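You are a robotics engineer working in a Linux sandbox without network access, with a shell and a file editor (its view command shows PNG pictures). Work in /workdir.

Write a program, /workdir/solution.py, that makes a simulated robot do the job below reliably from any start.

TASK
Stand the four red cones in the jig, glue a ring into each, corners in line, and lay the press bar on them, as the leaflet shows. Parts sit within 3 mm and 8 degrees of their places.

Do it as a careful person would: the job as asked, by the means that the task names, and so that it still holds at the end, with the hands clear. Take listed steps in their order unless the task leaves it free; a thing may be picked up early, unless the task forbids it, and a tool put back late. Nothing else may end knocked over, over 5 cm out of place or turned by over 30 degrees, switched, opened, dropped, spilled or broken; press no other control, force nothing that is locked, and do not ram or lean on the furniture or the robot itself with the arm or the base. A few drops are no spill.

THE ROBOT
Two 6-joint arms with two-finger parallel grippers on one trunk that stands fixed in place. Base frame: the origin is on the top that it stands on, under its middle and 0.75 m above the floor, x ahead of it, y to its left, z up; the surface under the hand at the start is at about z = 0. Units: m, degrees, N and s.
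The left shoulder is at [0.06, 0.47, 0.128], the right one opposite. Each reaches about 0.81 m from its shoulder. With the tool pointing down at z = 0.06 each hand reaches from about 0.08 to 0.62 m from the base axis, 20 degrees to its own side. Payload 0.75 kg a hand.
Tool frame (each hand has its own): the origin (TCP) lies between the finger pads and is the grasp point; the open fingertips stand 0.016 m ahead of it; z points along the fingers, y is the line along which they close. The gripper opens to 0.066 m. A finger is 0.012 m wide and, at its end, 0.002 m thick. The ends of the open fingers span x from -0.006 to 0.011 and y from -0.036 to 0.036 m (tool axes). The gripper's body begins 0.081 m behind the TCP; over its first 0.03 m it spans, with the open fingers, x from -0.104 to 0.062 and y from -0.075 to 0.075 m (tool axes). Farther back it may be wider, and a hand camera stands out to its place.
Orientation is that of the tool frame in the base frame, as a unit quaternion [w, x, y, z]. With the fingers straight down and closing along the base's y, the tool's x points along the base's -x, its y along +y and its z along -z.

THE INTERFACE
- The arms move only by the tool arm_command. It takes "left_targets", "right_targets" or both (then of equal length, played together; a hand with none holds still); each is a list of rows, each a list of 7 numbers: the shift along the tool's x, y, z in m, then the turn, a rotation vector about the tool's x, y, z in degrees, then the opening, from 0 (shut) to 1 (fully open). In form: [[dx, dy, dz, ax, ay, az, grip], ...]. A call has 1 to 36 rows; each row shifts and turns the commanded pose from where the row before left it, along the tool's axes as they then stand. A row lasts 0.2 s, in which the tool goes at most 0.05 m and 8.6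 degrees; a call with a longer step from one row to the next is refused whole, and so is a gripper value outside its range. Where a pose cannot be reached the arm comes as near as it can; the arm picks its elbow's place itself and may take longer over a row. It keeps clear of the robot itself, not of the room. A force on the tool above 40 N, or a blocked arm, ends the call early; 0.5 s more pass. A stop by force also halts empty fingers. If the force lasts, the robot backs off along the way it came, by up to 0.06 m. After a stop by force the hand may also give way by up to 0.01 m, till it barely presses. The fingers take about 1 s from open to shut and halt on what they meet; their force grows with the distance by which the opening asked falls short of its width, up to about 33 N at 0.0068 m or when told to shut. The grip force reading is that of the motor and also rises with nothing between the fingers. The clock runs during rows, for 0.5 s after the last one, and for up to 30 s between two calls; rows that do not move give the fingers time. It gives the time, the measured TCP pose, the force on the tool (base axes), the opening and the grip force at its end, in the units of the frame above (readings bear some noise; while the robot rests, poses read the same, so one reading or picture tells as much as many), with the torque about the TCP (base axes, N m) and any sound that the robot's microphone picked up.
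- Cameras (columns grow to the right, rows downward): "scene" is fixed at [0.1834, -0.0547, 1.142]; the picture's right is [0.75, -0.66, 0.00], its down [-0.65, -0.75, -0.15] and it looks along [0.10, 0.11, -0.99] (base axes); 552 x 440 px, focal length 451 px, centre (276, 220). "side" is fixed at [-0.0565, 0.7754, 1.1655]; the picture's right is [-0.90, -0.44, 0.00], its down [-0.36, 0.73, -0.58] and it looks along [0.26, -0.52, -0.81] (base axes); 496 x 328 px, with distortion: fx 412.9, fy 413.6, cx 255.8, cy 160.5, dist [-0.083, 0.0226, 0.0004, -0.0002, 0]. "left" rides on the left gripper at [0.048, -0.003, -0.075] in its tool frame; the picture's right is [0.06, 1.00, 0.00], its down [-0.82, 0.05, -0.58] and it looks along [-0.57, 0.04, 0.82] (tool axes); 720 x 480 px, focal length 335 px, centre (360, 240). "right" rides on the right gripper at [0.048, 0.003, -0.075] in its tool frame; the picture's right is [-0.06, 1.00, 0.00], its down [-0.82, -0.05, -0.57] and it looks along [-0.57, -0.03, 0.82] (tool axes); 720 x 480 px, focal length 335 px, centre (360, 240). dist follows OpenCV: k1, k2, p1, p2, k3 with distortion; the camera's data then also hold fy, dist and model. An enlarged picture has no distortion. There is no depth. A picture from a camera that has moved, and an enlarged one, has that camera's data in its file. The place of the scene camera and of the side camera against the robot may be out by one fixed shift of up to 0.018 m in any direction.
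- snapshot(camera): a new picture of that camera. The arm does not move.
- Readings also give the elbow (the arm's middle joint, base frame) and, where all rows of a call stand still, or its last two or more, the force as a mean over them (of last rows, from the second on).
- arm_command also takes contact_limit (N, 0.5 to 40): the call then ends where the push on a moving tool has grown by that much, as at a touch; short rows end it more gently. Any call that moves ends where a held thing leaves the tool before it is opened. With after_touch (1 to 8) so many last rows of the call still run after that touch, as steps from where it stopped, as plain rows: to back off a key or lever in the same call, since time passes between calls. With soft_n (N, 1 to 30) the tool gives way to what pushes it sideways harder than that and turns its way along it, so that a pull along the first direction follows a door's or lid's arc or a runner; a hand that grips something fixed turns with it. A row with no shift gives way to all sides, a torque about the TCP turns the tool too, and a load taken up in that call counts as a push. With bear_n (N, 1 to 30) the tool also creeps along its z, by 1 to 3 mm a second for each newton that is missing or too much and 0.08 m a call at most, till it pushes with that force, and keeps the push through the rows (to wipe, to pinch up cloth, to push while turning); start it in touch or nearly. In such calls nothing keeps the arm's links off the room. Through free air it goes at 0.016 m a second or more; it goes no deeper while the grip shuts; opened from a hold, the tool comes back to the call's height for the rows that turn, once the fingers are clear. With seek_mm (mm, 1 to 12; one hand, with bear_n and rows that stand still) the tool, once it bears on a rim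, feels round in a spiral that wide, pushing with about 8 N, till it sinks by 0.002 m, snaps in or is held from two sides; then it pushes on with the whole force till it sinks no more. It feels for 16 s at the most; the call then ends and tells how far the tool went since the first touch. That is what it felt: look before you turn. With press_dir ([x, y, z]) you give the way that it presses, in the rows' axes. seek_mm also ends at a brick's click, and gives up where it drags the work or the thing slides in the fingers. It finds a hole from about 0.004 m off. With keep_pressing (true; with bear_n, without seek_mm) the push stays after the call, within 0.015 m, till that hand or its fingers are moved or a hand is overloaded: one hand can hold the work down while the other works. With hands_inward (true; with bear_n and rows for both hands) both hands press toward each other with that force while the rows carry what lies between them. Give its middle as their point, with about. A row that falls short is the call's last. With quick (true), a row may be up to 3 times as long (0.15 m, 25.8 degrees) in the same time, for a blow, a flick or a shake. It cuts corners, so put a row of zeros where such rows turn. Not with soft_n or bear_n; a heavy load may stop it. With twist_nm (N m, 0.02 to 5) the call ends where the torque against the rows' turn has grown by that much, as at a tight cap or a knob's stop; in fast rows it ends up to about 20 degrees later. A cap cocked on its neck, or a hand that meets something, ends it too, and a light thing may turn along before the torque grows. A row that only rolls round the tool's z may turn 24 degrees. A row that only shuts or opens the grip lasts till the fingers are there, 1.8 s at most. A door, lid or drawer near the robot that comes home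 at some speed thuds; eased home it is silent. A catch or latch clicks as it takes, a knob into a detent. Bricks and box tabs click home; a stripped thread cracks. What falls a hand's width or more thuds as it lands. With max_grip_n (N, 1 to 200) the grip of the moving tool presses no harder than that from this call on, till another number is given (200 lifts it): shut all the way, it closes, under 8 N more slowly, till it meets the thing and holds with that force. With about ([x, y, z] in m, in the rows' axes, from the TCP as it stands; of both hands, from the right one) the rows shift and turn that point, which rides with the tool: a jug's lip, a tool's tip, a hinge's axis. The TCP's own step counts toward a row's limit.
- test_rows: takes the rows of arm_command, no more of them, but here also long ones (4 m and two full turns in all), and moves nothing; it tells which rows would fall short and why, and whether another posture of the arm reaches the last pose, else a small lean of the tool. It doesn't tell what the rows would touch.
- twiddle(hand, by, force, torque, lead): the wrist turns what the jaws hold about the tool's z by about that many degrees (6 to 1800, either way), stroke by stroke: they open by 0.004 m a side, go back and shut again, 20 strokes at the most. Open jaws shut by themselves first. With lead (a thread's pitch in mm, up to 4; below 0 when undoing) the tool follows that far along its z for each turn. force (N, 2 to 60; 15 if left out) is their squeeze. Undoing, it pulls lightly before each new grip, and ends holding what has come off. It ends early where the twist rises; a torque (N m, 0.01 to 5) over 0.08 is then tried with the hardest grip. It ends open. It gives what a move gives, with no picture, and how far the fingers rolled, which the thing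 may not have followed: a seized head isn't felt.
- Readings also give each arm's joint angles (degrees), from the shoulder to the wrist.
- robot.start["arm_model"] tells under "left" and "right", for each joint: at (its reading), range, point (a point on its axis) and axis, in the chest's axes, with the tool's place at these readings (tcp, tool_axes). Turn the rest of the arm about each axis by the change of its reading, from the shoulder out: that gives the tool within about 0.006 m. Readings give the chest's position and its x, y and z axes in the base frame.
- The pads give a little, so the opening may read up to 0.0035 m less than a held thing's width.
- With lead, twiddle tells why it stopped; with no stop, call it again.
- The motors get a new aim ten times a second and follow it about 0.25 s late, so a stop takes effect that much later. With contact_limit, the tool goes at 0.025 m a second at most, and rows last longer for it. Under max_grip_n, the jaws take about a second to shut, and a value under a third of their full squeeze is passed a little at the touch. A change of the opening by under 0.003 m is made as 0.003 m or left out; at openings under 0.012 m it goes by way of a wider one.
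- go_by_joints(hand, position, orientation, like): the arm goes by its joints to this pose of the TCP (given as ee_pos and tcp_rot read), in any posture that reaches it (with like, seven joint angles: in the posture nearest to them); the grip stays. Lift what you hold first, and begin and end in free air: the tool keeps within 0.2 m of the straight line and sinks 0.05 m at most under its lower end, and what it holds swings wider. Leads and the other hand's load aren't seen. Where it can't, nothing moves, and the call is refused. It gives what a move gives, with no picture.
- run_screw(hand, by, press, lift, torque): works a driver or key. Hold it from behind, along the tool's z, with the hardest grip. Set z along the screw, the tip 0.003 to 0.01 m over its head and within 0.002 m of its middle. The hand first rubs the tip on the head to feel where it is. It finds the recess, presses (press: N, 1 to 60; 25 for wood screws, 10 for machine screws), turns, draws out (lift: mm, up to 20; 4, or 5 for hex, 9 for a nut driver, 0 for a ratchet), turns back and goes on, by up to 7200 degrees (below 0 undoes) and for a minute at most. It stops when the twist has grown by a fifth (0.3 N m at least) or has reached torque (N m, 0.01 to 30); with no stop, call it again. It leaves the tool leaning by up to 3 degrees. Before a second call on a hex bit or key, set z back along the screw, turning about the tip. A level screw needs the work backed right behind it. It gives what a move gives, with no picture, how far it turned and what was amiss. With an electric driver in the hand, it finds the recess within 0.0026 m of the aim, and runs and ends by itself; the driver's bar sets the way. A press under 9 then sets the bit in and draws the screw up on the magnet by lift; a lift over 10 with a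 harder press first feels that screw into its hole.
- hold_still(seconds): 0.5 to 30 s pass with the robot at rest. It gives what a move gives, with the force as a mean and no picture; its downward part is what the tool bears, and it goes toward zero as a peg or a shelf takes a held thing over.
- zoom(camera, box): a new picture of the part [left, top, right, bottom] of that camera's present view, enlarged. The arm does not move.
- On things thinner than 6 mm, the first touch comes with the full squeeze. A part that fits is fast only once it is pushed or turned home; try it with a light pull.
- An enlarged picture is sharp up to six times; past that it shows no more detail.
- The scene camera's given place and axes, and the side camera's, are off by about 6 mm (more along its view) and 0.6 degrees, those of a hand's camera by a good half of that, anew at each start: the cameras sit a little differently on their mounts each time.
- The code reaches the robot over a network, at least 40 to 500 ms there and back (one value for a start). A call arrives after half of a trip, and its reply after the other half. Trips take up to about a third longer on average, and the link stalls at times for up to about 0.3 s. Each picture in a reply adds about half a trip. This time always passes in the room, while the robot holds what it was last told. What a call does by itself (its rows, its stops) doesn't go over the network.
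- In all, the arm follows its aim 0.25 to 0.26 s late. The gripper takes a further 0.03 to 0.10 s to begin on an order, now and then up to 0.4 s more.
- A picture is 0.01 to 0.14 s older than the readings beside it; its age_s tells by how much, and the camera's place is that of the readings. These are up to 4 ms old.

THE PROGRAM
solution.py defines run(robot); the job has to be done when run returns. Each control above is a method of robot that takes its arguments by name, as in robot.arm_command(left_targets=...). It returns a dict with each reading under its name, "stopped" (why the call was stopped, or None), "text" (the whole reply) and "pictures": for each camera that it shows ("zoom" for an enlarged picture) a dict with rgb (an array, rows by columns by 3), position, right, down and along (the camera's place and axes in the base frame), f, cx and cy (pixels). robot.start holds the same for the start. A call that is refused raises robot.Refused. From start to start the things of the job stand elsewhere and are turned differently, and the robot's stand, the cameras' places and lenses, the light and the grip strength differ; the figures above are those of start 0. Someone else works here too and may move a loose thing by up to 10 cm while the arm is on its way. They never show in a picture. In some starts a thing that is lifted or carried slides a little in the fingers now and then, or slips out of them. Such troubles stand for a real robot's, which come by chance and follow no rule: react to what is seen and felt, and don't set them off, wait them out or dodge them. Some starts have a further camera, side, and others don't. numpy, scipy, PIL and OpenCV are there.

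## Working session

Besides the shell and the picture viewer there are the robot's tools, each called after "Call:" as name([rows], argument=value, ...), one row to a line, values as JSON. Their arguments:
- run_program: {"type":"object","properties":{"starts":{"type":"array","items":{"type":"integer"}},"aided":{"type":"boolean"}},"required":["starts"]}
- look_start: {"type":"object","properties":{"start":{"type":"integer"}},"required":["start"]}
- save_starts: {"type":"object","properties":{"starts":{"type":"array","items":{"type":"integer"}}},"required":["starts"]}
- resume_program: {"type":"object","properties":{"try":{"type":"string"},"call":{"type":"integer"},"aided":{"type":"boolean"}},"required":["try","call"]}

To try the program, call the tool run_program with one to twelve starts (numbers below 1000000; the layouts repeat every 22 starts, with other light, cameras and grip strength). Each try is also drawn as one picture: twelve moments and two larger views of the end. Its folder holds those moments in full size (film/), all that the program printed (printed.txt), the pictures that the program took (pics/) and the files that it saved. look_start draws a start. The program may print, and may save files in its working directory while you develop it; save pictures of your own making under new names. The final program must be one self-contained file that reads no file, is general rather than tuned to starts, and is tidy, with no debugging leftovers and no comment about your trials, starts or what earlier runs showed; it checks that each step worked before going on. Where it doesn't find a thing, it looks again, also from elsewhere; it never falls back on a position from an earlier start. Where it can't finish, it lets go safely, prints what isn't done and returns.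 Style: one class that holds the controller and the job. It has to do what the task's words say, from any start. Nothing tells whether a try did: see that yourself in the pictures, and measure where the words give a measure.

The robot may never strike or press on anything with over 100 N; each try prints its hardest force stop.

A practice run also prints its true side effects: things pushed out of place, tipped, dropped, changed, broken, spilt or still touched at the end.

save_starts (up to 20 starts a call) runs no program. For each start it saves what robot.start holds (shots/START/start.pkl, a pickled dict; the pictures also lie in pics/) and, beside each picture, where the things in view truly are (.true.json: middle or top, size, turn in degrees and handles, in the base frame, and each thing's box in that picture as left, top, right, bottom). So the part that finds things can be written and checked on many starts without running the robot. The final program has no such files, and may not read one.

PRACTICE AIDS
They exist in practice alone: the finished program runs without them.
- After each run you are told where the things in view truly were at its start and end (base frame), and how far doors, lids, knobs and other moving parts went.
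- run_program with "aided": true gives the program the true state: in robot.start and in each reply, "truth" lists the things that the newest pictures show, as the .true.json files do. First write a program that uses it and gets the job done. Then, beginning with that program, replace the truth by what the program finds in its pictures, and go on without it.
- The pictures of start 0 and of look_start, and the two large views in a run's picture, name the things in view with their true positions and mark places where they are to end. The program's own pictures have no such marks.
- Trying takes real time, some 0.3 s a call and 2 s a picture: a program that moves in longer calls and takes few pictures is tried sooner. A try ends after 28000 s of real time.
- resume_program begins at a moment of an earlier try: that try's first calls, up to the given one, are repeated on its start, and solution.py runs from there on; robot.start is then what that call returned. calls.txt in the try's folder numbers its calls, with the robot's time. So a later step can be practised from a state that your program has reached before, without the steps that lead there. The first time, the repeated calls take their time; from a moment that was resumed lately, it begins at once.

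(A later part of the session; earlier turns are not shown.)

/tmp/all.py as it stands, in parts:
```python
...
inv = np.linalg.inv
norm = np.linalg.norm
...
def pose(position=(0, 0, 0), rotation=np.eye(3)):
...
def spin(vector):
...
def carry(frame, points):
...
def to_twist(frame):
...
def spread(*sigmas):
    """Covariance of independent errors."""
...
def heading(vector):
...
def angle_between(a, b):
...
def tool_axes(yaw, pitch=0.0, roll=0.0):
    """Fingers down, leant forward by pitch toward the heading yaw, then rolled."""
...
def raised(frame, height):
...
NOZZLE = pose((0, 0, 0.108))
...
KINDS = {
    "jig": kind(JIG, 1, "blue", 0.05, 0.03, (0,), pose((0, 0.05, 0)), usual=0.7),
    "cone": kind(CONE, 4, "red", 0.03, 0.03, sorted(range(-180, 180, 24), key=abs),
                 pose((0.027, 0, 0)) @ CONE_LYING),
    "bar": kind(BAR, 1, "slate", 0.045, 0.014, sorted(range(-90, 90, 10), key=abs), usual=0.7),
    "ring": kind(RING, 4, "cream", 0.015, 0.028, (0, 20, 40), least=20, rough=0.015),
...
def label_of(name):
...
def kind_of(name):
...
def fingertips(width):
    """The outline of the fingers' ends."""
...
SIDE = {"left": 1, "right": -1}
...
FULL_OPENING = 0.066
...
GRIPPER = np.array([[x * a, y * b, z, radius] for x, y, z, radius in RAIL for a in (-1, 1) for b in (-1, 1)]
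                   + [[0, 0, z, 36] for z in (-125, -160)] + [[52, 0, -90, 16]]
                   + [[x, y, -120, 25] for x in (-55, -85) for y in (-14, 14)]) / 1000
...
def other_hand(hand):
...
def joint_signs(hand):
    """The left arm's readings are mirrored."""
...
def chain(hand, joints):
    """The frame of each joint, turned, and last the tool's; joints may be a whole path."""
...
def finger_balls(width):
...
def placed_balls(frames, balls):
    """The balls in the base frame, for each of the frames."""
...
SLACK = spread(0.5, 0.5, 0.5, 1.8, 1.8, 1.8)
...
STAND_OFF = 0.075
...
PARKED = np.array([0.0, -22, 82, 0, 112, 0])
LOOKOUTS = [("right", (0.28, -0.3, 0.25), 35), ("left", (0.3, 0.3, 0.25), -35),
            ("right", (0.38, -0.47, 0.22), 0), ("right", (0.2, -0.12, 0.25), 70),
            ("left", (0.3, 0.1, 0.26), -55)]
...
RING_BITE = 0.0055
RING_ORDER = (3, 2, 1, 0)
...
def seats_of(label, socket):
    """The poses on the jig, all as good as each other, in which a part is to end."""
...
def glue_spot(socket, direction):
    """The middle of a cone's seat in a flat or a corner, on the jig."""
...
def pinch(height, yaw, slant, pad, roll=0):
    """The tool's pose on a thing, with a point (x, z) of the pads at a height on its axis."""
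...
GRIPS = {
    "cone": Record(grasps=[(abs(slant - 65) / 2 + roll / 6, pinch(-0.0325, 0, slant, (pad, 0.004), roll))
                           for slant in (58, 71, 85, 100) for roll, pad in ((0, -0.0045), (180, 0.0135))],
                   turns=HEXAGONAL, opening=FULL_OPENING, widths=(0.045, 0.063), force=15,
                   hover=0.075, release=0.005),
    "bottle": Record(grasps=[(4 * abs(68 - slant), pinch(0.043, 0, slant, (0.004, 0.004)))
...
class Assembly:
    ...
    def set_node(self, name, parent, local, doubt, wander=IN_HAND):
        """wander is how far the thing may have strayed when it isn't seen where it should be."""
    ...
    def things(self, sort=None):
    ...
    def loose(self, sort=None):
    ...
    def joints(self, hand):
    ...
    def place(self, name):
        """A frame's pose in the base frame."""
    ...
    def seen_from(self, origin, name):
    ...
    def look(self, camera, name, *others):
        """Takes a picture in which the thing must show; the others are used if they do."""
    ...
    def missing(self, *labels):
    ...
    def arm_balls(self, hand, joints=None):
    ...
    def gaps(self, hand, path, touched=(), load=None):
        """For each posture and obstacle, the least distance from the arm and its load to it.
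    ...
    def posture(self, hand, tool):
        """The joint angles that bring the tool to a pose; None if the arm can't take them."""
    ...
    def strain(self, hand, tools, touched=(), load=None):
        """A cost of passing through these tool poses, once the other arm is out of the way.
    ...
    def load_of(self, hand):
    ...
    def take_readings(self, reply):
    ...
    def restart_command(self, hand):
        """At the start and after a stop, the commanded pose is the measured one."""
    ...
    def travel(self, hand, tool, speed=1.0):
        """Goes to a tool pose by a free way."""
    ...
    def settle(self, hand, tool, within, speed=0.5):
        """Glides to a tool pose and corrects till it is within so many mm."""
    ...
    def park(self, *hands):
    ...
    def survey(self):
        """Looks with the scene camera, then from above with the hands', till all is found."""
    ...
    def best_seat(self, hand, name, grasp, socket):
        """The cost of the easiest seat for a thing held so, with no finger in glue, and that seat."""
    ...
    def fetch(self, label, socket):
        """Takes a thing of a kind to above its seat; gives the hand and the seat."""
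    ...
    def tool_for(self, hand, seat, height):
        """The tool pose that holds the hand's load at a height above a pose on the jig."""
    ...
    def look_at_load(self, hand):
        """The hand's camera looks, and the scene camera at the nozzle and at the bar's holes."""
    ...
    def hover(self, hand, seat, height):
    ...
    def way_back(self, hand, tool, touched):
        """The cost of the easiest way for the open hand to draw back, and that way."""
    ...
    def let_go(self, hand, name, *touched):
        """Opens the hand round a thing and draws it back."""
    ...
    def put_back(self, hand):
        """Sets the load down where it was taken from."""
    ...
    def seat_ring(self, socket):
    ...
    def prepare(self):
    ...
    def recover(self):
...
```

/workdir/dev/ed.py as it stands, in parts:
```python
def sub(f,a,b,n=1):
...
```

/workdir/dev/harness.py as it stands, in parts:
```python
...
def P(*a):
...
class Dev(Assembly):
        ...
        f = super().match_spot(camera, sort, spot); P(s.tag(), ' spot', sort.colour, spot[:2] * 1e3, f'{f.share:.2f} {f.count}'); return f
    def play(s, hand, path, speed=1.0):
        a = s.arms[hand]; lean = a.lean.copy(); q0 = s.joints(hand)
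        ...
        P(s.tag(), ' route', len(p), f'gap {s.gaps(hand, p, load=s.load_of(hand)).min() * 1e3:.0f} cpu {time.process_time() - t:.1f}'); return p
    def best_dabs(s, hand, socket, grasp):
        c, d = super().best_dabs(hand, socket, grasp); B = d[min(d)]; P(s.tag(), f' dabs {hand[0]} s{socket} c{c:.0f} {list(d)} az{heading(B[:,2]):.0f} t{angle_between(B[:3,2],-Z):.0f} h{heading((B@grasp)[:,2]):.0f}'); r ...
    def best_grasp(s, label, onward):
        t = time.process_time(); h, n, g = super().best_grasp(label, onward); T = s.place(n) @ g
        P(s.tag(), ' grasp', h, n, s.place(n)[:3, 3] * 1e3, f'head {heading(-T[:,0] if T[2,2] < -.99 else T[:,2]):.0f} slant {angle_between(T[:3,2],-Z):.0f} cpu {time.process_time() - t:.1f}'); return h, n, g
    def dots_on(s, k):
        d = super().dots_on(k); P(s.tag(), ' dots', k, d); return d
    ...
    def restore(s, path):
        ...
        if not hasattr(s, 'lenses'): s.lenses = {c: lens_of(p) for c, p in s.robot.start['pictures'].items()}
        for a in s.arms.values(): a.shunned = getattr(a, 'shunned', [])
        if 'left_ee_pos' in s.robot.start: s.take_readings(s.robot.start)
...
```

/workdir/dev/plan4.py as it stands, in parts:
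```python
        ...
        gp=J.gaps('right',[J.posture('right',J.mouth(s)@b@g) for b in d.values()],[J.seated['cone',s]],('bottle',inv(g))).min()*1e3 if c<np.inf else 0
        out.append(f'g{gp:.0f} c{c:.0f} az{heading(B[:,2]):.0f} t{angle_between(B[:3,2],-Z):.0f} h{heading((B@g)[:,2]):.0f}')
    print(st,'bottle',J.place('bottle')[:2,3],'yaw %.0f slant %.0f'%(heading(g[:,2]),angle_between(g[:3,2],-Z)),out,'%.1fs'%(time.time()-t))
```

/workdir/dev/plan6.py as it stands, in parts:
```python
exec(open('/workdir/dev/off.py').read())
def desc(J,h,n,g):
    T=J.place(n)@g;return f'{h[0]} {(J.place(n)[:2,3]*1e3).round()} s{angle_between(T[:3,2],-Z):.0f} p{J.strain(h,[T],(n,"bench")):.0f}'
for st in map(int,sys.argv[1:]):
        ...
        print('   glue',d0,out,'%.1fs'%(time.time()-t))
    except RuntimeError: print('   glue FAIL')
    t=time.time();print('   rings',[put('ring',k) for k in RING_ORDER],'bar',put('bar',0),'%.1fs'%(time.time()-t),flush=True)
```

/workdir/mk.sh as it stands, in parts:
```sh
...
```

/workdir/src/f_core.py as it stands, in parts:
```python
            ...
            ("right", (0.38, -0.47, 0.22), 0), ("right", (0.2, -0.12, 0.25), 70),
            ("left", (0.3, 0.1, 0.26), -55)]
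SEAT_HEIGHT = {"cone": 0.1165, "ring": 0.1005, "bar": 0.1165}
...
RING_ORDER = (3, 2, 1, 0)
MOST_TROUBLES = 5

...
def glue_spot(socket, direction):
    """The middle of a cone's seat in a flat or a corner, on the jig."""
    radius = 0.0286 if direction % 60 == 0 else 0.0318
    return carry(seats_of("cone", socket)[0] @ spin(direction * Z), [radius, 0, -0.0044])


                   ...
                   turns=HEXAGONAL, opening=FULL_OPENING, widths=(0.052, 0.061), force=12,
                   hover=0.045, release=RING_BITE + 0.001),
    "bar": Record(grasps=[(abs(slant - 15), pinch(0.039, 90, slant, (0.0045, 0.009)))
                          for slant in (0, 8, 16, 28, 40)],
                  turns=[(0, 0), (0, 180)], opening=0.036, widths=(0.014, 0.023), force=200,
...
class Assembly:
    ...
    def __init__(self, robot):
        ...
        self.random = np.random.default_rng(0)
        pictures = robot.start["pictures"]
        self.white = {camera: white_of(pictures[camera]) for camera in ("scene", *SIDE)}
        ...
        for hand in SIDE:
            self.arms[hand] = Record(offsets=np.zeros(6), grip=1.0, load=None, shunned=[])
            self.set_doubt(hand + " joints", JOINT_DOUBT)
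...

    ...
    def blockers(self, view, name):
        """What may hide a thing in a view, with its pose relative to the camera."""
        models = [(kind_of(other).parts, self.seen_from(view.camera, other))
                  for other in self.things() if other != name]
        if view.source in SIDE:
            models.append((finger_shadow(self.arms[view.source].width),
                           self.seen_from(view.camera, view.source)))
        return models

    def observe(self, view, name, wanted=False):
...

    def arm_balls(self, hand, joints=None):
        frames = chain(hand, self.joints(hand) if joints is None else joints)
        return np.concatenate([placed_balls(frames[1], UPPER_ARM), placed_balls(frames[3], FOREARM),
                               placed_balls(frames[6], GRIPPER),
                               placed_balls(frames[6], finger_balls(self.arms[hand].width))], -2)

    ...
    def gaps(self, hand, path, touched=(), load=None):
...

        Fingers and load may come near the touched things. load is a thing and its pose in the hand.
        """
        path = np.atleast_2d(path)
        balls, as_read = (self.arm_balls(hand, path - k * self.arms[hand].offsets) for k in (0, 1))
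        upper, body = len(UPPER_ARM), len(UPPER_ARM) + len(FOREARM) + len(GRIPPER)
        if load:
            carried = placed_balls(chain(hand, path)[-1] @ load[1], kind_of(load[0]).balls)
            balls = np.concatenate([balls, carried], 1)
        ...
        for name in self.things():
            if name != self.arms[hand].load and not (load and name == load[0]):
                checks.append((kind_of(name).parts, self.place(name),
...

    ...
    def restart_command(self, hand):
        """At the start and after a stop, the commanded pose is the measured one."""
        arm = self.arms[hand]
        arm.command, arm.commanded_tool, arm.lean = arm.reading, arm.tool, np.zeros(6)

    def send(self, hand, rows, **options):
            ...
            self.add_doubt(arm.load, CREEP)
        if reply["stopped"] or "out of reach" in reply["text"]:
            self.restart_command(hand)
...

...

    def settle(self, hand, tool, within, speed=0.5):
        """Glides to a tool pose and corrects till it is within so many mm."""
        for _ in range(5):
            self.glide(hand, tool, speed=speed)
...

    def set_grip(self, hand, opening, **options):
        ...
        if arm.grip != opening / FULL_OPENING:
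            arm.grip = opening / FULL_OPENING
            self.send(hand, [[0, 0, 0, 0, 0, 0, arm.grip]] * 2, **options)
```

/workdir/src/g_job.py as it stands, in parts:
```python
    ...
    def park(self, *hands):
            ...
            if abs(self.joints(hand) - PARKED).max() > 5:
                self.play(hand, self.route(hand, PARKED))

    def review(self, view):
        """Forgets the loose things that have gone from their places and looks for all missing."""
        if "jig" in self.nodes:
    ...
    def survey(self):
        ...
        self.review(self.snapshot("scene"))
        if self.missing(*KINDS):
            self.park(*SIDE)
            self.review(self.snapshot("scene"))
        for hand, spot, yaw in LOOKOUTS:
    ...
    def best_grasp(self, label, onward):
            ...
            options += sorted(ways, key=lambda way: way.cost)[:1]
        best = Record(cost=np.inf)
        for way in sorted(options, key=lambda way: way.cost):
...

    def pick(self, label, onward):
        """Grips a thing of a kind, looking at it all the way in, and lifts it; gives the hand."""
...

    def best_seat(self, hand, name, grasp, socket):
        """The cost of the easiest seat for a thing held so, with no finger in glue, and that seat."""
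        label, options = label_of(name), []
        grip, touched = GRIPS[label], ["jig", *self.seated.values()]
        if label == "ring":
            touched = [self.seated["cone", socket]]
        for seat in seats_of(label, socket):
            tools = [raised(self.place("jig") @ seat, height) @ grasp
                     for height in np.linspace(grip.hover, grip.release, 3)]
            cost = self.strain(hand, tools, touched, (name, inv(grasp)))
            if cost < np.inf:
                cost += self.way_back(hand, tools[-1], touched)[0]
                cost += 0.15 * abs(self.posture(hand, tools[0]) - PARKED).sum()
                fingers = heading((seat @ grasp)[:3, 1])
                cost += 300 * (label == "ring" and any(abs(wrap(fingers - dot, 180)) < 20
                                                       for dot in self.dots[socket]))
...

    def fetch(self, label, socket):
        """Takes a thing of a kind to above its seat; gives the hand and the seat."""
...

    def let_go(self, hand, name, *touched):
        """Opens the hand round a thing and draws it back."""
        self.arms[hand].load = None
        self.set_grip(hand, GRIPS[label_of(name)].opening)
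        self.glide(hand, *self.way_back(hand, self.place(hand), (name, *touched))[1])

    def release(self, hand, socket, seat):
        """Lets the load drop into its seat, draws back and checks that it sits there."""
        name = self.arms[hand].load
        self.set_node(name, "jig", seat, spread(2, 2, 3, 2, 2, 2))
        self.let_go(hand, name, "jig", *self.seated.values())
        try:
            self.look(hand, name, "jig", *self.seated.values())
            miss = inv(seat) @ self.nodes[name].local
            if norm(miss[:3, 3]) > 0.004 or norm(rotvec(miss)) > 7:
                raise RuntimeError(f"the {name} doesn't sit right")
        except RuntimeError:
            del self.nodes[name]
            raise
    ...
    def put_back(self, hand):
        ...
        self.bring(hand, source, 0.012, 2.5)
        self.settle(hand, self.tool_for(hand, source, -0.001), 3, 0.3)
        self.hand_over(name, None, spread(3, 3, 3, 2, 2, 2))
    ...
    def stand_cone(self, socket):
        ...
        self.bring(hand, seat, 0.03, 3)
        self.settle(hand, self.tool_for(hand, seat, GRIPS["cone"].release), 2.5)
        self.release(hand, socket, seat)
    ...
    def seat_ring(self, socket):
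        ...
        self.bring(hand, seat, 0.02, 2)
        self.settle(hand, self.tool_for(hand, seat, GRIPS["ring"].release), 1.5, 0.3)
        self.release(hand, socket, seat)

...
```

```bash
cd /workdir && cp -r src src_v1 && cat > /tmp/e1.py <<'EOF'
exec(open('/workdir/dev/ed.py').read())
# --- core
sub('f','MOST_TROUBLES = 5','MOST_TROUBLES = 14')
sub('f','Record(offsets=np.zeros(6), grip=1.0, load=None, shunned=[])','Record(offsets=np.zeros(6), grip=1.0, opening=FULL_OPENING, load=None,\n                                     shunned=[], adrift=False)')
sub('f','''        """What may hide a thing in a view, with its pose relative to the camera."""
        models = [(kind_of(other).parts, self.seen_from(view.camera, other))
                  for other in self.things() if other != name]
''','''        """What may hide a thing in a view, with its pose relative to the camera.

        A cone's model is solid, so it mustn't hide the ring that lies in it.
        """
        nested = name in self.things("ring") and self.nodes[name].parent
        models = [(kind_of(other).parts, self.seen_from(view.camera, other)) for other in self.things()
                  if other != name and not (nested and label_of(other) == "cone")]
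''')
sub('f','''    def arm_balls(self, hand, joints=None):
        frames = chain(hand, self.joints(hand) if joints is None else joints)
''','''    def arm_balls(self, hand, joints=None, opening=0.0):
        frames = chain(hand, self.joints(hand) if joints is None else joints)
        fingers = finger_balls(max(self.arms[hand].width, opening))
''')
sub('f','''                               placed_balls(frames[6], GRIPPER),
                               placed_balls(frames[6], finger_balls(self.arms[hand].width))], -2)''','''                               placed_balls(frames[6], GRIPPER), placed_balls(frames[6], fingers)], -2)''')
sub('f','''        Fingers and load may come near the touched things. load is a thing and its pose in the hand.
        """
        path = np.atleast_2d(path)
        balls, as_read = (self.arm_balls(hand, path - k * self.arms[hand].offsets) for k in (0, 1))
''','''        Fingers and load may come near the touched things. load is a thing and its pose in the
        hand; without one, the fingers are taken to be open.
        """
        arm, path = self.arms[hand], np.atleast_2d(path)
        balls, as_read = (self.arm_balls(hand, path - k * arm.offsets, 0 if load else arm.opening)
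                          for k in (0, 1))
''')
sub('f','if name != self.arms[hand].load and not','if name != arm.load and not')
cut('f','        if reply["stopped"] or "out of reach" in reply["text"]:','    def play(','''        short = "out of reach" in reply["text"] and np.any(np.array(rows)[:, :6])
        if reply["stopped"] or short:
            self.restart_command(hand)
            arm.adrift = not reply["stopped"]
            if "left the tool" not in reply["text"]:
                arm.shunned.append(self.joints(hand))
            raise RuntimeError(f"the {hand} arm was stopped: {reply['stopped'] or 'out of reach'}")

    def realign(self, hand):
        """After a move that fell short the commanded pose is unknown, till it is given outright."""
        arm = self.arms[hand]
        x, y, z, w = Rotation.from_matrix(arm.commanded_tool[:3, :3]).as_quat().tolist()
        self.take_readings(self.robot.go_by_joints(
            hand=hand, position=arm.commanded_tool[:3, 3].tolist(), orientation=[w, x, y, z],
            like=np.insert(arm.command * joint_signs(hand), 2, 0).tolist()))
        arm.adrift = False

''')
sub('f','''    def settle(self, hand, tool, within, speed=0.5):
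        """Glides to a tool pose and corrects till it is within so many mm."""
        for _ in range(5):''','''    def settle(self, hand, tool, within, speed=0.5, tries=5):
        """Glides to a tool pose and corrects till it is within so many mm."""
        for _ in range(tries):''')
sub('f','''            arm.grip = opening / FULL_OPENING
''','''            arm.grip, arm.opening = opening / FULL_OPENING, opening or arm.opening
''')
sub('f','("left", (0.3, 0.1, 0.26), -55)]','("left", (0.3, 0.14, 0.25), -55)]')
sub('f','pinch(0.039, 90, slant, (0.0045, 0.009)))\n                          for slant in (0, 8, 16, 28, 40)]','pinch(0.037, 90, slant, (0.0045, 0.009)))\n                          for slant in (0, 8, 16, 28)]')
sub('f','release=RING_BITE + 0.001','release=RING_BITE + 0.0025')
# --- job
sub('g','''                self.play(hand, self.route(hand, PARKED))
''','''                self.play(hand, self.route(hand, PARKED))
            if self.arms[hand].adrift:
                self.realign(hand)
''')
sub('g','''            if self.missing(*KINDS):
                self.travel(hand, pose(spot, tool_axes(yaw, -15)))
''','''            lookout = pose(spot, tool_axes(yaw, -15))
            if self.missing(*KINDS) and self.strain(hand, [lookout]) < np.inf:
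                self.travel(hand, lookout)
''')
cut('g','    def best_grasp(','        best = Record(cost=np.inf)','''    def way_in(self, hand, name, grasp):
        """The cost of bringing the open hand round a thing and of lifting it."""
        tool = self.place(name) @ grasp
        if tool[2, 2] > -0.2:
            return np.inf
        return self.strain(hand, [tool @ pose(-STAND_OFF * Z), tool, raised(tool, 0.03)], (name, "bench"))

    def best_grasp(self, label, onward):
        """The easiest way to take a loose thing of a kind; onward adds the cost of what follows."""
        grip, options = GRIPS[label], []
        for hand, (awkward, style) in itertools.product(SIDE, grip.grasps):
            ways = []
            for name, (cost, yaw) in itertools.product(self.loose(label), grip.turns):
                grasp = spin(yaw * Z) @ style
                cost += awkward + self.way_in(hand, name, grasp)
                if cost < np.inf:
                    cost += 0.15 * abs(self.posture(hand, self.place(name) @ grasp) - PARKED).sum()
                    ways.append(Record(cost=cost, hand=hand, name=name, grasp=grasp))
            options += sorted(ways, key=lambda way: way.cost)[:1]
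''')
cut('g','    def pick(','        arm = self.arms[hand]\n        self.set_grip(hand, 0, max','''    def reach_for(self, hand, name, grasp):
        """Brings the open hand round a thing, looking at it all the way in.

        Tells whether that worked: if the thing turns out to lie otherwise, the hand draws back.
        """
        planned, cost = self.place(name), self.way_in(hand, name, grasp)
        self.travel(hand, planned @ grasp @ pose(-STAND_OFF * Z))
        self.look(hand, name, "jig")
        if norm(to_twist(inv(planned) @ self.place(name))) > 25 or self.way_in(hand, name, grasp) > cost + 150:
            return False
        for distance, within in ((0.032, 2.5), (0, 1.5), (0, 1.5), (0, 1.5)):
            aim = self.place(name) @ grasp
            self.settle(hand, aim @ pose(-distance * Z), within, tries=3)
            self.look(hand, name)
            if norm((self.place(name) @ grasp - aim)[:3, 3]) > 0.012:
                self.glide(hand, aim @ pose(-STAND_OFF * Z))
                return False
            if norm((inv(grasp) @ self.seen_from(name, hand))[:3, 3]) < 0.002:
                break
        return True

    def pick(self, label, onward):
        """Grips a thing of a kind and lifts it; gives the hand."""
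        grip = GRIPS[label]
        for hand in SIDE:
            self.set_grip(hand, grip.opening)
        self.survey()
        for _ in range(5):
            hand, name, grasp = self.best_grasp(label, onward)
            self.park(other_hand(hand))
            if self.reach_for(hand, name, grasp):
                break
        else:
            raise RuntimeError(f"the {name} doesn't stay in one place")
''')
cut('g','    def best_seat(','    def fetch(','''    def best_seat(self, hand, name, grasp, socket):
        """The cost of the easiest seat for a thing held so, and that seat."""
        label, options = label_of(name), []
        grip, touched = GRIPS[label], (name, self.seated.get(("cone", socket)))
        for seat in seats_of(label, socket):
            tools = [raised(self.place("jig") @ seat, height) @ grasp
                     for height in np.linspace(grip.hover, grip.release, 3)]
            cost = self.strain(hand, tools, touched)
            if cost < np.inf:
                cost += self.way_back(hand, tools[-1], touched)[0]
                cost += 0.15 * abs(self.posture(hand, tools[0]) - PARKED).sum()
            options.append((cost, seat))
        return min(options, key=lambda option: option[0])

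''')
cut('g','    def let_go(','        try:\n            self.look(hand, name, "jig", *self.seated','''    def let_go(self, hand, name, *touched):
        """Opens the hand round a thing and draws it back; fingers that are caught rise first."""
        arm, opening = self.arms[hand], GRIPS[label_of(name)].opening
        arm.load = None
        self.set_grip(hand, opening)
        for _ in range(4):
            if arm.width < opening - 0.003:
                self.set_grip(hand, arm.width - 0.003)
                self.glide(hand, raised(self.place(hand), 0.003), speed=0.2)
                self.set_grip(hand, opening)
        self.glide(hand, *self.way_back(hand, self.place(hand), (name, *touched))[1])

    def release(self, hand, socket, seat):
        """Lets the load drop into its seat, draws back and checks that it sits there."""
        name = self.arms[hand].load
        self.set_node(name, "jig", seat, spread(2, 2, 3, 2, 2, 2))
        self.let_go(hand, name, self.seated.get(("cone", socket)))
''')
sub('g','self.settle(hand, self.tool_for(hand, source, -0.001), 3, 0.3)','self.settle(hand, self.tool_for(hand, source, -0.001), 3, 0.3, tries=2)')
sub('g','GRIPS["cone"].release), 2.5)','GRIPS["cone"].release), 2.5, tries=3)')
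sub('g','''        self.settle(hand, self.tool_for(hand, seat, GRIPS["ring"].release), 1.5, 0.3)
''','''        held = self.load_of(hand)[1]
        bite = 0.016 - carry(inv(held), fingertips(self.arms[hand].width)[0].corners)[:, 2].min()
        self.settle(hand, self.tool_for(hand, seat, bite + 0.003), 1.5, 0.3, tries=2)
''')
cut('g','    def best_dabs(','    def dots_on(','''    def best_dabs(self, hand, socket, grasp, spots):
        """The cost of the easiest way to dab these spots of a seat, and the bottle's poses."""
        options, cone = [], self.seated["cone", socket]
        for yaw, tilt, roll in itertools.product(range(0, 360, 30), (25, 35, 45, 55), range(-50, 51, 25)):
            axes = tool_axes(yaw, tilt, roll - heading(grasp[:3, 2]))
            dabs = {spot: pose(glue_spot(socket, spot), axes) @ inv(NOZZLE) for spot in spots}
            tools = [raised(self.place("jig") @ dab, height) @ grasp
                     for height in (0.03, 0) for dab in dabs.values()]
            cost = self.strain(hand, tools, [cone], ("bottle", inv(grasp)))
            if cost < np.inf:
                cost += 0.15 * abs(self.posture(hand, tools[0]) - self.joints(hand)).sum()
            options.append((cost + (tilt - 25) ** 2 / 6, dabs))
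        return min(options, key=lambda option: option[0])

''')
sub('/workdir/dev/harness.py','''    def best_dabs(s, hand, socket, grasp):
        c, d = super().best_dabs(hand, socket, grasp);''','''    def best_dabs(s, hand, socket, grasp, spots):
        c, d = super().best_dabs(hand, socket, grasp, spots);''')
sub('/workdir/dev/harness.py',"for a in s.arms.values(): a.shunned = getattr(a, 'shunned', [])","for a in s.arms.values(): a.opening = getattr(a, 'opening', .066); a.adrift = getattr(a, 'adrift', False)")
EOF
python3 /tmp/e1.py && cat > /tmp/t.py <<'EOF'
exec(open('/workdir/dev/off.py').read())
def desc(J,h,n,g):
    T=J.place(n)@g;return f'{h[0]} {(J.place(n)[:2,3]*1e3).round()} s{angle_between(T[:3,2],-Z):.0f} p{J.strain(h,[T],(n,"bench")):.0f}'
for st in map(int,sys.argv[1:]):
    J=job_of(st);t=time.time();L=[]
    print(st,'lookouts',[J.strain(h,[pose(s,tool_axes(y,-15))])<np.inf for h,s,y in LOOKOUTS])
    def put(label,k):
        for a in J.arms.values(): a.width=a.opening=GRIPS[label].opening
        try: h,n,g=J.best_grasp(label,lambda *w:J.best_seat(*w,k)[0])
        except RuntimeError: h=None;n=J.loose(label)[0];seat=seats_of(label,k)[0];o='FAIL'
        if h: c,seat=J.best_seat(h,n,g,k);o=desc(J,h,n,g)+f' c{c:.0f}'
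        J.set_node(n,'jig',seat,SLACK);J.seated[label,k]=n;return o
    print('   jig',J.place('jig')[:2,3]*1e3,'cones',[put('cone',k) for k in range(4)],'%.1fs'%(time.time()-t));t=time.time()
    S=range(0,360,60)
    try:
        h,n,g=J.best_grasp('bottle',lambda h,n,g:J.best_dabs(h,0,g,S)[0]+J.best_dabs(h,3,g,S)[0]);out=[];d0=desc(J,h,n,g);J.arms[h].width=.021
        for s in RING_ORDER:
            c,d=J.best_dabs(h,s,g,S);B=d[min(d)];J.dots[s]=list(d)
            gp=J.gaps(h,[J.posture(h,J.place('jig')@b@g) for b in d.values()],[J.seated['cone',s]],('bottle',inv(g))).min()*1e3 if c<np.inf else 0
            out.append(f'g{gp:.0f} c{c:.0f} az{heading(B[:,2]):.0f} t{angle_between(B[:3,2],-Z):.0f} h{heading((B@g)[:,2]):.0f}')
        J.arms[h].width=.066
        print('   glue',d0,out,'%.1fs'%(time.time()-t))
    except RuntimeError: print('   glue FAIL')
    t=time.time();print('   rings',[put('ring',k) for k in RING_ORDER],'bar',put('bar',0),'%.1fs'%(time.time()-t),flush=True)
EOF
cp /tmp/t.py dev/plan6.py; (python3 dev/plan6.py 0 1 2 3 4 5 6 7 8 9 10 > /tmp/p1.txt &  sleep 1; python3 dev/plan6.py 11 12 13 14 15 16 17 18 19 20 21 > /tmp/p2.txt; wait); cat /tmp/p1.txt /tmp/p2.txt | sed -e "s/'//g" -e 's/  */ /g' -e 's/\.\]/]/g' -e 's/\. / /g' | grep -v "True, True, True, True, True"
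```

```text
0 lookouts [np.True_, np.True_, np.True_, np.True_, np.True_]
 jig [283 -24] cones [l [447 396] s13 p16 c196, l [447 281] s0 p0 c139, l [317 393] s0 p0 c154, l [317 288] s0 p19 c172] 1.3s
 glue r [ 354 -291] s68 p62 [g6 c340 az180 t25 h23, g8 c159 az180 t25 h-0, g8 c135 az180 t25 h-0, g7 c211 az180 t25 h-0] 8.0s
 rings [r [ 506 -364] s30 p0 c38, r [ 386 -395] s15 p0 c31, r [ 185 -372] s15 p1 c44, r [ 182 -262] s15 p0 c23] bar r [405 -15] s8 p99 c28 2.3s
1 lookouts [np.True_, np.True_, np.True_, np.True_, np.True_]
 jig [283 -74] cones [l [447 346] s13 p16 c174, l [447 231] s0 p0 c142, l [317 343] s0 p0 c154, l [317 238] s13 p21 c173] 1.1s
 glue r [ 389 -347] s74 p97 [g4 c203 az150 t35 h-5, g8 c132 az180 t25 h-0, g8 c127 az180 t25 h-0, g7 c152 az-150 t25 h6] 10.5s
 rings [l [ 147 -124] s15 p0 c27, r [ 316 -388] s15 p0 c28, r [ 214 -401] s15 p0 c25, r [ 514 -376] s15 p10 c24] bar r [410 -66] s0 p58 c25 2.3s
2 lookouts [np.True_, np.True_, np.True_, np.True_, np.True_]
 jig [283 -24] cones [l [447 396] s13 p16 c196, l [447 281] s0 p0 c139, l [317 393] s0 p0 c154, l [317 288] s0 p19 c172] 1.2s
 glue r [ 435 -333] s74 p86 [g5 c222 az150 t35 h18, g8 c140 az180 t35 h-0, g8 c127 az180 t25 h-0, g7 c151 az-150 t25 h6] 8.9s
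 rings [r [ 283 -504] s30 p0 c38, r [ 308 -352] s15 p0 c31, r [ 140 -294] s0 p0 c25, r [ 206 -421] s15 p8 c23] bar r [404 -23] s8 p97 c28 1.7s
3 lookouts [np.True_, np.True_, np.True_, np.True_, np.True_]
 jig [283 -24] cones [l [447 396] s13 p16 c196, l [447 281] s0 p0 c139, l [317 393] s0 p0 c154, l [317 288] s0 p19 c172] 1.1s
 glue r [ 350 -310] s74 p216 [g5 c222 az150 t35 h18, g8 c140 az180 t35 h-0, g8 c127 az180 t25 h-0, g7 c151 az-150 t25 h6] 8.6s
 rings [l [ 92 -165] s30 p0 c37, r [ 392 -394] s15 p0 c31, r [ 230 -387] s0 p0 c25, r [ 262 -551] s0 p2 c24] bar r [378 -34] s8 p176 c28 2.2s
4 lookouts [np.True_, np.True_, np.True_, np.True_, np.True_]
 jig [283 -24] cones [l [447 396] s13 p16 c196, l [447 281] s0 p0 c139, l [317 393] s0 p0 c154, l [317 288] s0 p19 c172] 1.0s
 glue r [ 447 -332] s74 p82 [g5 c222 az150 t35 h18, g8 c140 az180 t35 h0, g8 c127 az180 t25 h0, g7 c151 az-150 t25 h6] 8.5s
 rings [l [130 -1] s0 p0 c24, r [ 337 -492] s15 p0 c31, r [ 250 -361] s0 p0 c25, r [ 151 -349] s15 p20 c23] bar l [412 -24] s28 p21 c31 1.9s
5 lookouts [np.True_, np.True_, np.True_, np.True_, np.True_]
 jig [283 -24] cones [l [447 396] s13 p16 c196, l [447 281] s0 p0 c139, l [317 393] s0 p0 c154, l [317 288] s0 p19 c172] 1.0s
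 glue r [ 400 -274] s74 p122 [g5 c222 az150 t35 h18, g8 c140 az180 t35 h-0, g8 c127 az180 t25 h-0, g7 c151 az-150 t25 h6] 8.2s
 rings [r [ 442 -372] s30 p0 c38, r [ 350 -548] s15 p0 c31, r [ 255 -361] s0 p0 c25, r [ 137 -335] s15 p18 c23] bar r [421 -13] s16 p10 c28 1.6s
6 lookouts [np.True_, np.True_, np.True_, np.True_, np.True_]
 jig [283 -74] cones [l [447 346] s13 p16 c174, l [317 343] s0 p0 c142, l [317 238] s13 p21 c145, l [447 231] s0 p22 c177] 0.9s
 glue r [ 538 -293] s74 p198 [g4 c202 az150 t35 h-5, g8 c132 az180 t25 h-0, g8 c127 az180 t25 h-0, g7 c152 az-150 t25 h6] 8.9s
 rings [r [ 346 -396] s15 p0 c46, r [ 525 -454] s0 p0 c28, r [ 82 -274] s0 p0 c24, r [ 182 -186] s15 p0 c24] bar r [428 -56] s16 p0 c25 2.0s
7 lookouts [np.True_, np.True_, np.True_, np.True_, np.True_]
 jig [233 -24] cones [l [397 396] s0 p0 c152, l [267 393] s0 p0 c141, l [397 281] s0 p0 c157, l [267 288] s0 p19 c172] 1.0s
 glue r [ 466 -220] s74 p282 [g5 c308 az180 t45 h27, g17 c236 az180 t55 h-0, g8 c160 az180 t35 h-0, g7 c151 az-150 t25 h6] 8.2s
 rings [l [ 81 -122] s15 p6 c29, r [ 364 -354] s0 p0 c34, r [ 480 -334] s30 p13 c34, r [ 163 -356] s0 p68 c25] bar r [347 -30] s8 p119 c26 1.7s
8 lookouts [np.True_, np.True_, np.True_, np.True_, np.True_]
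 jig [283 -24] cones [l [447 396] s13 p16 c196, l [447 281] s0 p0 c139, l [317 393] s0 p0 c154, l [317 288] s0 p19 c172] 1.0s
 glue r [ 364 -342] s74 p82 [g5 c222 az150 t35 h18, g8 c140 az180 t35 h0, g8 c127 az180 t25 h0, g7 c151 az-150 t25 h6] 8.0s
 rings [l [ 83 -131] s15 p17 c28, r [ 522 -343] s30 p2 c32, r [ 50 -282] s15 p2 c27, r [ 186 -378] s15 p13 c23] bar l [409 -20] s28 p25 c31 1.6s
9 lookouts [np.True_, np.True_, np.True_, np.True_, np.True_]
 jig [233 -74] cones [l [397 346] s13 p16 c167, l [267 343] s0 p0 c142, l [397 231] s0 p15 c157, l [267 238] s13 p21 c188] 1.0s
 glue r [ 382 -362] s74 p92 [g5 c295 az180 t45 h27, g5 c219 az150 t35 h18, g8 c127 az180 t25 h-0, g7 c151 az-150 t25 h6] 8.8s
 rings [r [ 466 -490] s15 p0 c33, r [ 302 -534] s0 p0 c26, r [ 66 -149] s0 p0 c24, r [ 289 -391] s15 p0 c29] bar r [342 -57] s0 p134 c23 2.2s
10 lookouts [np.True_, np.True_, np.True_, np.True_, np.True_]
 jig [283 -24] cones [l [447 396] s13 p16 c196, l [447 281] s0 p0 c139, l [317 393] s0 p0 c154, l [317 288] s0 p19 c172] 1.0s
 glue r [ 404 -346] s74 p80 [g5 c222 az150 t35 h18, g8 c140 az180 t35 h-0, g8 c127 az180 t25 h0, g7 c151 az-150 t25 h6] 7.8s
 rings [r [ 265 -348] s30 p0 c38, r [ 171 -193] s15 p16 c31, r [ 167 -361] s15 p4 c44, r [ 200 -513] s28 p63 c43] bar r [385 -14] s0 p148 c31 1.4s
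11 lookouts [np.True_, np.True_, np.True_, np.True_, np.True_]
 jig [283 -24] cones [l [447 396] s13 p16 c196, l [317 393] s0 p0 c139, l [447 281] s0 p8 c154, l [317 288] s0 p19 c172] 1.3s
 glue r [ 356 -274] s74 p117 [g5 c222 az150 t35 h18, g8 c140 az180 t35 h0, g8 c127 az180 t25 h0, g7 c151 az-150 t25 h6] 9.7s
 rings [l [175 4] s15 p0 c25, r [ 434 -365] s15 p0 c31, r [ 283 -444] s0 p0 c25, r [ 228 -336] s0 p0 c24] bar r [398 -8] s8 p122 c28 2.5s
12 lookouts [np.True_, np.True_, np.True_, np.True_, np.True_]
 jig [233 -74] cones [l [397 346] s13 p16 c167, l [267 343] s0 p0 c142, l [397 231] s0 p8 c157, l [267 238] s13 p21 c188] 1.2s
 glue r [ 476 -293] s74 p211 [g5 c295 az180 t45 h27, g5 c219 az150 t35 h18, g8 c127 az180 t25 h-0, g7 c151 az-150 t25 h6] 11.0s
 rings [r [ 433 -465] s15 p0 c33, r [ 322 -376] s0 p0 c26, r [ 213 -491] s15 p0 c23, r [ 82 -233] s0 p0 c25] bar r [348 -58] s0 p104 c23 2.3s
13 lookouts [np.True_, np.True_, np.True_, np.True_, np.True_]
 jig [283 -74] cones [l [447 346] s13 p16 c174, l [447 231] s0 p0 c142, l [317 343] s0 p0 c154, l [317 238] s13 p21 c173] 1.0s
 glue r [ 409 -396] s74 p80 [g4 c203 az150 t35 h-5, g8 c132 az180 t25 h0, g8 c127 az180 t25 h0, g7 c152 az-150 t25 h6] 9.6s
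 rings [r [ 314 -377] s15 p0 c46, r [ 244 -487] s0 p0 c28, r [ 161 -285] s0 p0 c24, r [ 182 -126] s15 p0 c24] bar r [437 -79] s16 p0 c25 2.4s
14 lookouts [np.True_, np.True_, np.True_, np.True_, np.True_]
 jig [233 -74] cones [l [397 346] s13 p16 c167, l [267 343] s0 p0 c147, l [397 231] s0 p10 c157, l [267 238] s13 p21 c188] 1.0s
 glue r [ 405 -304] s74 p212 [g5 c295 az180 t45 h27, g5 c219 az150 t35 h18, g8 c127 az180 t25 h-0, g7 c152 az-150 t25 h6] 9.7s
 rings [r [ 400 -430] s15 p0 c33, r [ 298 -474] s0 p0 c26, r [ 296 -349] s15 p3 c23, r [ 134 -154] s15 p1 c24] bar r [333 -58] s0 p136 c23 2.2s
15 lookouts [np.True_, np.True_, np.True_, np.True_, np.True_]
 jig [233 26] cones [l [397 446] s0 p0 c142, l [267 443] s0 p3 c142, l [397 331] s0 p0 c156, l [267 338] s0 p19 c173] 1.1s
 glue r [ 372 -248] s74 p94 [g5 c503 az-150 t55 h59, g16 c256 az-150 t55 h30, g5 c213 az150 t35 h18, g7 c151 az-150 t25 h6] 8.0s
 rings [r [ 410 -443] s42 p0 c40, r [ 216 -335] s15 p0 c33, r [ 125 -120] s15 p16 c27, r [ 20 -318] s28 p0 c48] bar l [359 36] s8 p67 c26 1.8s
16 lookouts [np.True_, np.True_, np.True_, np.True_, np.True_]
 jig [283 -24] cones [l [447 396] s13 p16 c196, l [317 393] s0 p0 c139, l [447 281] s0 p5 c154, l [317 288] s0 p19 c172] 1.1s
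 glue r [ 347 -366] s74 p105 [g5 c222 az150 t35 h18, g8 c140 az180 t35 h-0, g8 c127 az180 t25 h-0, g7 c151 az-150 t25 h6] 8.5s
 rings [r [ 426 -339] s30 p0 c38, r [ 373 -535] s15 p0 c31, r [ 270 -391] s0 p6 c25, r [ 76 -324] s15 p20 c23] bar r [403 -10] s28 p63 c29 1.7s
17 lookouts [np.True_, np.True_, np.True_, np.True_, np.True_]
 jig [283 -24] cones [l [447 396] s13 p16 c196, l [317 393] s0 p0 c139, l [447 281] s0 p5 c154, l [317 288] s0 p19 c172] 1.1s
 glue r [ 440 -280] s74 p87 [g5 c222 az150 t35 h18, g8 c140 az180 t35 h-0, g8 c127 az180 t25 h-0, g7 c151 az-150 t25 h6] 8.4s
 rings [r [ 321 -366] s30 p0 c38, r [ 332 -507] s15 p0 c31, r [ 165 -218] s15 p16 c27, r [ 532 -336] s42 p3 c41] bar r [400 -9] s8 p106 c28 1.9s
18 lookouts [np.True_, np.True_, np.True_, np.True_, np.True_]
 jig [183 -74] cones [l [347 346] s0 p0 c199, l [347 231] s0 p0 c143, l [217 238] s13 p21 c151, l [217 343] s13 p54 c197] 1.0s
 glue r [ 337 -369] s74 p149 [g5 c241 az30 t35 h162, g5 c212 az30 t35 h162, g8 c126 az180 t25 h-0, g7 c150 az-150 t25 h6] 9.7s
 rings [r [ 266 -380] s15 p7 c31, r [ 73 -135] s15 p16 c27, r [ 182 -615] s15 p29 c22, r [ 14 -328] s28 p59 c27] bar l [314 -72] s28 p23 c31 1.9s
19 lookouts [np.True_, np.True_, np.True_, np.True_, np.True_]
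 jig [283 -24] cones [l [447 396] s13 p16 c196, l [447 281] s0 p0 c139, l [317 393] s0 p0 c154, l [317 288] s0 p19 c172] 1.0s
 glue r [ 363 -322] s74 p152 [g5 c222 az150 t35 h18, g8 c140 az180 t35 h-0, g8 c127 az180 t25 h-0, g7 c151 az-150 t25 h6] 8.1s
 rings [l [113 -34] s0 p2 c24, r [ 414 -491] s15 p0 c31, r [ 100 -276] s15 p0 c44, r [ 571 -301] s42 p48 c41] bar l [406 -30] s28 p56 c31 1.8s
20 lookouts [np.True_, np.True_, np.True_, np.True_, np.True_]
 jig [283 -24] cones [l [447 396] s13 p16 c196, l [317 393] s0 p0 c140, l [447 281] s0 p14 c154, l [317 288] s0 p19 c172] 1.0s
 glue r [ 444 -339] s74 p87 [g5 c222 az150 t35 h18, g8 c140 az180 t35 h-0, g8 c127 az180 t25 h-0, g7 c151 az-150 t25 h6] 8.1s
 rings [l [110 -81] s0 p0 c24, r [ 376 -445] s15 p0 c31, r [ 275 -361] s0 p0 c25, r [ 163 -332] s15 p21 c23] bar r [388 -6] s8 p176 c28 2.2s
21 lookouts [np.True_, np.True_, np.True_, np.True_, np.True_]
 jig [283 -74] cones [l [447 346] s13 p16 c174, l [447 231] s0 p0 c142, l [317 343] s0 p0 c154, l [317 238] s13 p21 c173] 0.9s
 glue r [ 483 -335] s74 p80 [g4 c203 az150 t35 h-5, g8 c132 az180 t25 h-0, g8 c127 az180 t25 h-0, g7 c152 az-150 t25 h6] 9.0s
 rings [r [ 298 -400] s15 p0 c46, r [169 6] s30 p0 c33, r [ 193 -238] s15 p21 c28, r [ 198 -402] s28 p22 c30] bar r [403 -68] s0 p82 c25 2.4s
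```

```bash
cd /workdir && python3 - <<'EOF'
import pickle,json
m={}
for s in range(40):
    S=pickle.load(open(f'shots/{s}/start.pkl','rb')); m[s]=[round(float(x),4) for x in S['pictures']['scene']['position']]
open('dev/starts.py','w').write('STARTS = '+repr(m)+'''
def start_no(job):
    p = job.robot.start['pictures']['scene']['position']
    return min(STARTS, key=lambda s: norm(np.subtract(STARTS[s], p)))
''')
print(len({tuple(v) for v in m.values()}))
EOF
cat dev/starts.py dev/lift.py > dev/x10.py; cat >> dev/x10.py <<'EOF'
def attempt(job, f, *a):
    for k in range(4):
        try:
            if k: job.recover()
            return f(*a)
        except (RuntimeError, job.robot.Refused) as e: P(job.tag(), '!! TROUBLE', e)
    raise RuntimeError('gave up')
def dab(job, h, k, spots, drag):
    cost, dabs = job.best_dabs(h, k, inv(job.load_of(h)[1]), spots)
    D = list(dabs.values()); t0 = None
    job.hover(h, D[0], 0.03)
    for d in D[:1] if drag else D:
        job.glide(h, raised(job.place(h), 0.012 * (t0 is not None)), job.tool_for(h, d, 0.012))
        job.look_at_load(h)
        if job.miss(h, job.tool_for(h, d, 0.012)) > 3: job.glide(h, job.tool_for(h, d, 0.01))
        job.settle(h, job.tool_for(h, d, 0.0), 2.5, 0.3, tries=2); t0 = t0 or job.robot.t
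    if drag:
        for i in range(1, len(D), 2): job.glide(h, *[job.tool_for(h, d, -0.001) for d in D[i:i + 2]], speed=0.15); job.look_at_load(h)
    t1 = job.robot.t
    job.glide(h, raised(job.place(h), 0.04))
    Dev.glue[k] = (spots, drag, t0, t1)
def take_bottle(job, ks, spots):
    return job.pick('bottle', lambda h, n, g: sum(job.best_dabs(h, k, g, spots)[0] for k in ks))
def glue(job, items):
    h = take_bottle(job, {items[0][0], items[-1][0]}, items[0][1])
    for k, spots, drag in items:
        if k not in Dev.glue: dab(job, h, k, spots, drag)
    job.put_back(h)
def ring(job, k):
    if ('ring', k) in job.seated: return
    job.dots[k] = job.dots_on(k); Dev.pic[k] = job.robot.n
    job.seat_ring(k)
    s, drag, t0, t1 = Dev.glue[k]; t = job.robot.t - 4
    P('GLUE', k, list(s), 'drag' if drag else '', f'ages {t - t1:.0f}..{t - t0:.0f}', 'seen', job.dots[k], 'pic', Dev.pic[k])
F6 = [0, 60, 120, 180, 240, 300]; C6 = [30, 90, 150, 210, 270, 330]
A1 = [([120], 0), ([120, 300], 0), ([60, 180, 300], 0), ([60, 120, 240, 300], 0)]
A2 = [(F6, 0), ([90, 210, 330], 0), (C6, 0), ([120, 180, 240], 0)]
A3 = [([90, 150, 210, 270], 1), (C6 + [29.9], 1), ([60, 120, 180, 240, 300], 0), ([120, 180], 0)]
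PLANS = {1: A1, 8: A2, 10: A3, 11: A1[::-1], 13: A2[::-1], 14: A3[::-1], 16: 'dots', 17: 'bead'}
def main(job):
    plan = PLANS[start_no(job)]; Dev.glue = {}; Dev.pic = {}
    job.prepare()
    for k in range(4): attempt(job, job.stand_cone, k)
    if isinstance(plan, str):
        attempt(job, glue, job, [(k, *((F6, 0) if plan == 'dots' else (C6 + [29.9], 1))) for k in range(4)])
        for k in RING_ORDER: attempt(job, ring, job, k)
    else:
        for k, (spots, drag) in zip(RING_ORDER, plan):
            attempt(job, glue, job, [(k, spots, drag)]); attempt(job, ring, job, k)
    job.checkpoint('rings')
    job.park(*SIDE); job.robot.hold_still(seconds=20)
    for k in RING_ORDER:
        try: lift_test(job, (k,))
        except RuntimeError as e: P('!! lift', k, e); job.recover()
EOF
sed -i 's/radius = 0.0286 if direction % 60 == 0 else 0.0318/radius = 0.0286 if direction % 60 == 0 else 0.0318/' src/f_core.py; ./mk.sh dev/x10.py
```

```text
40
```

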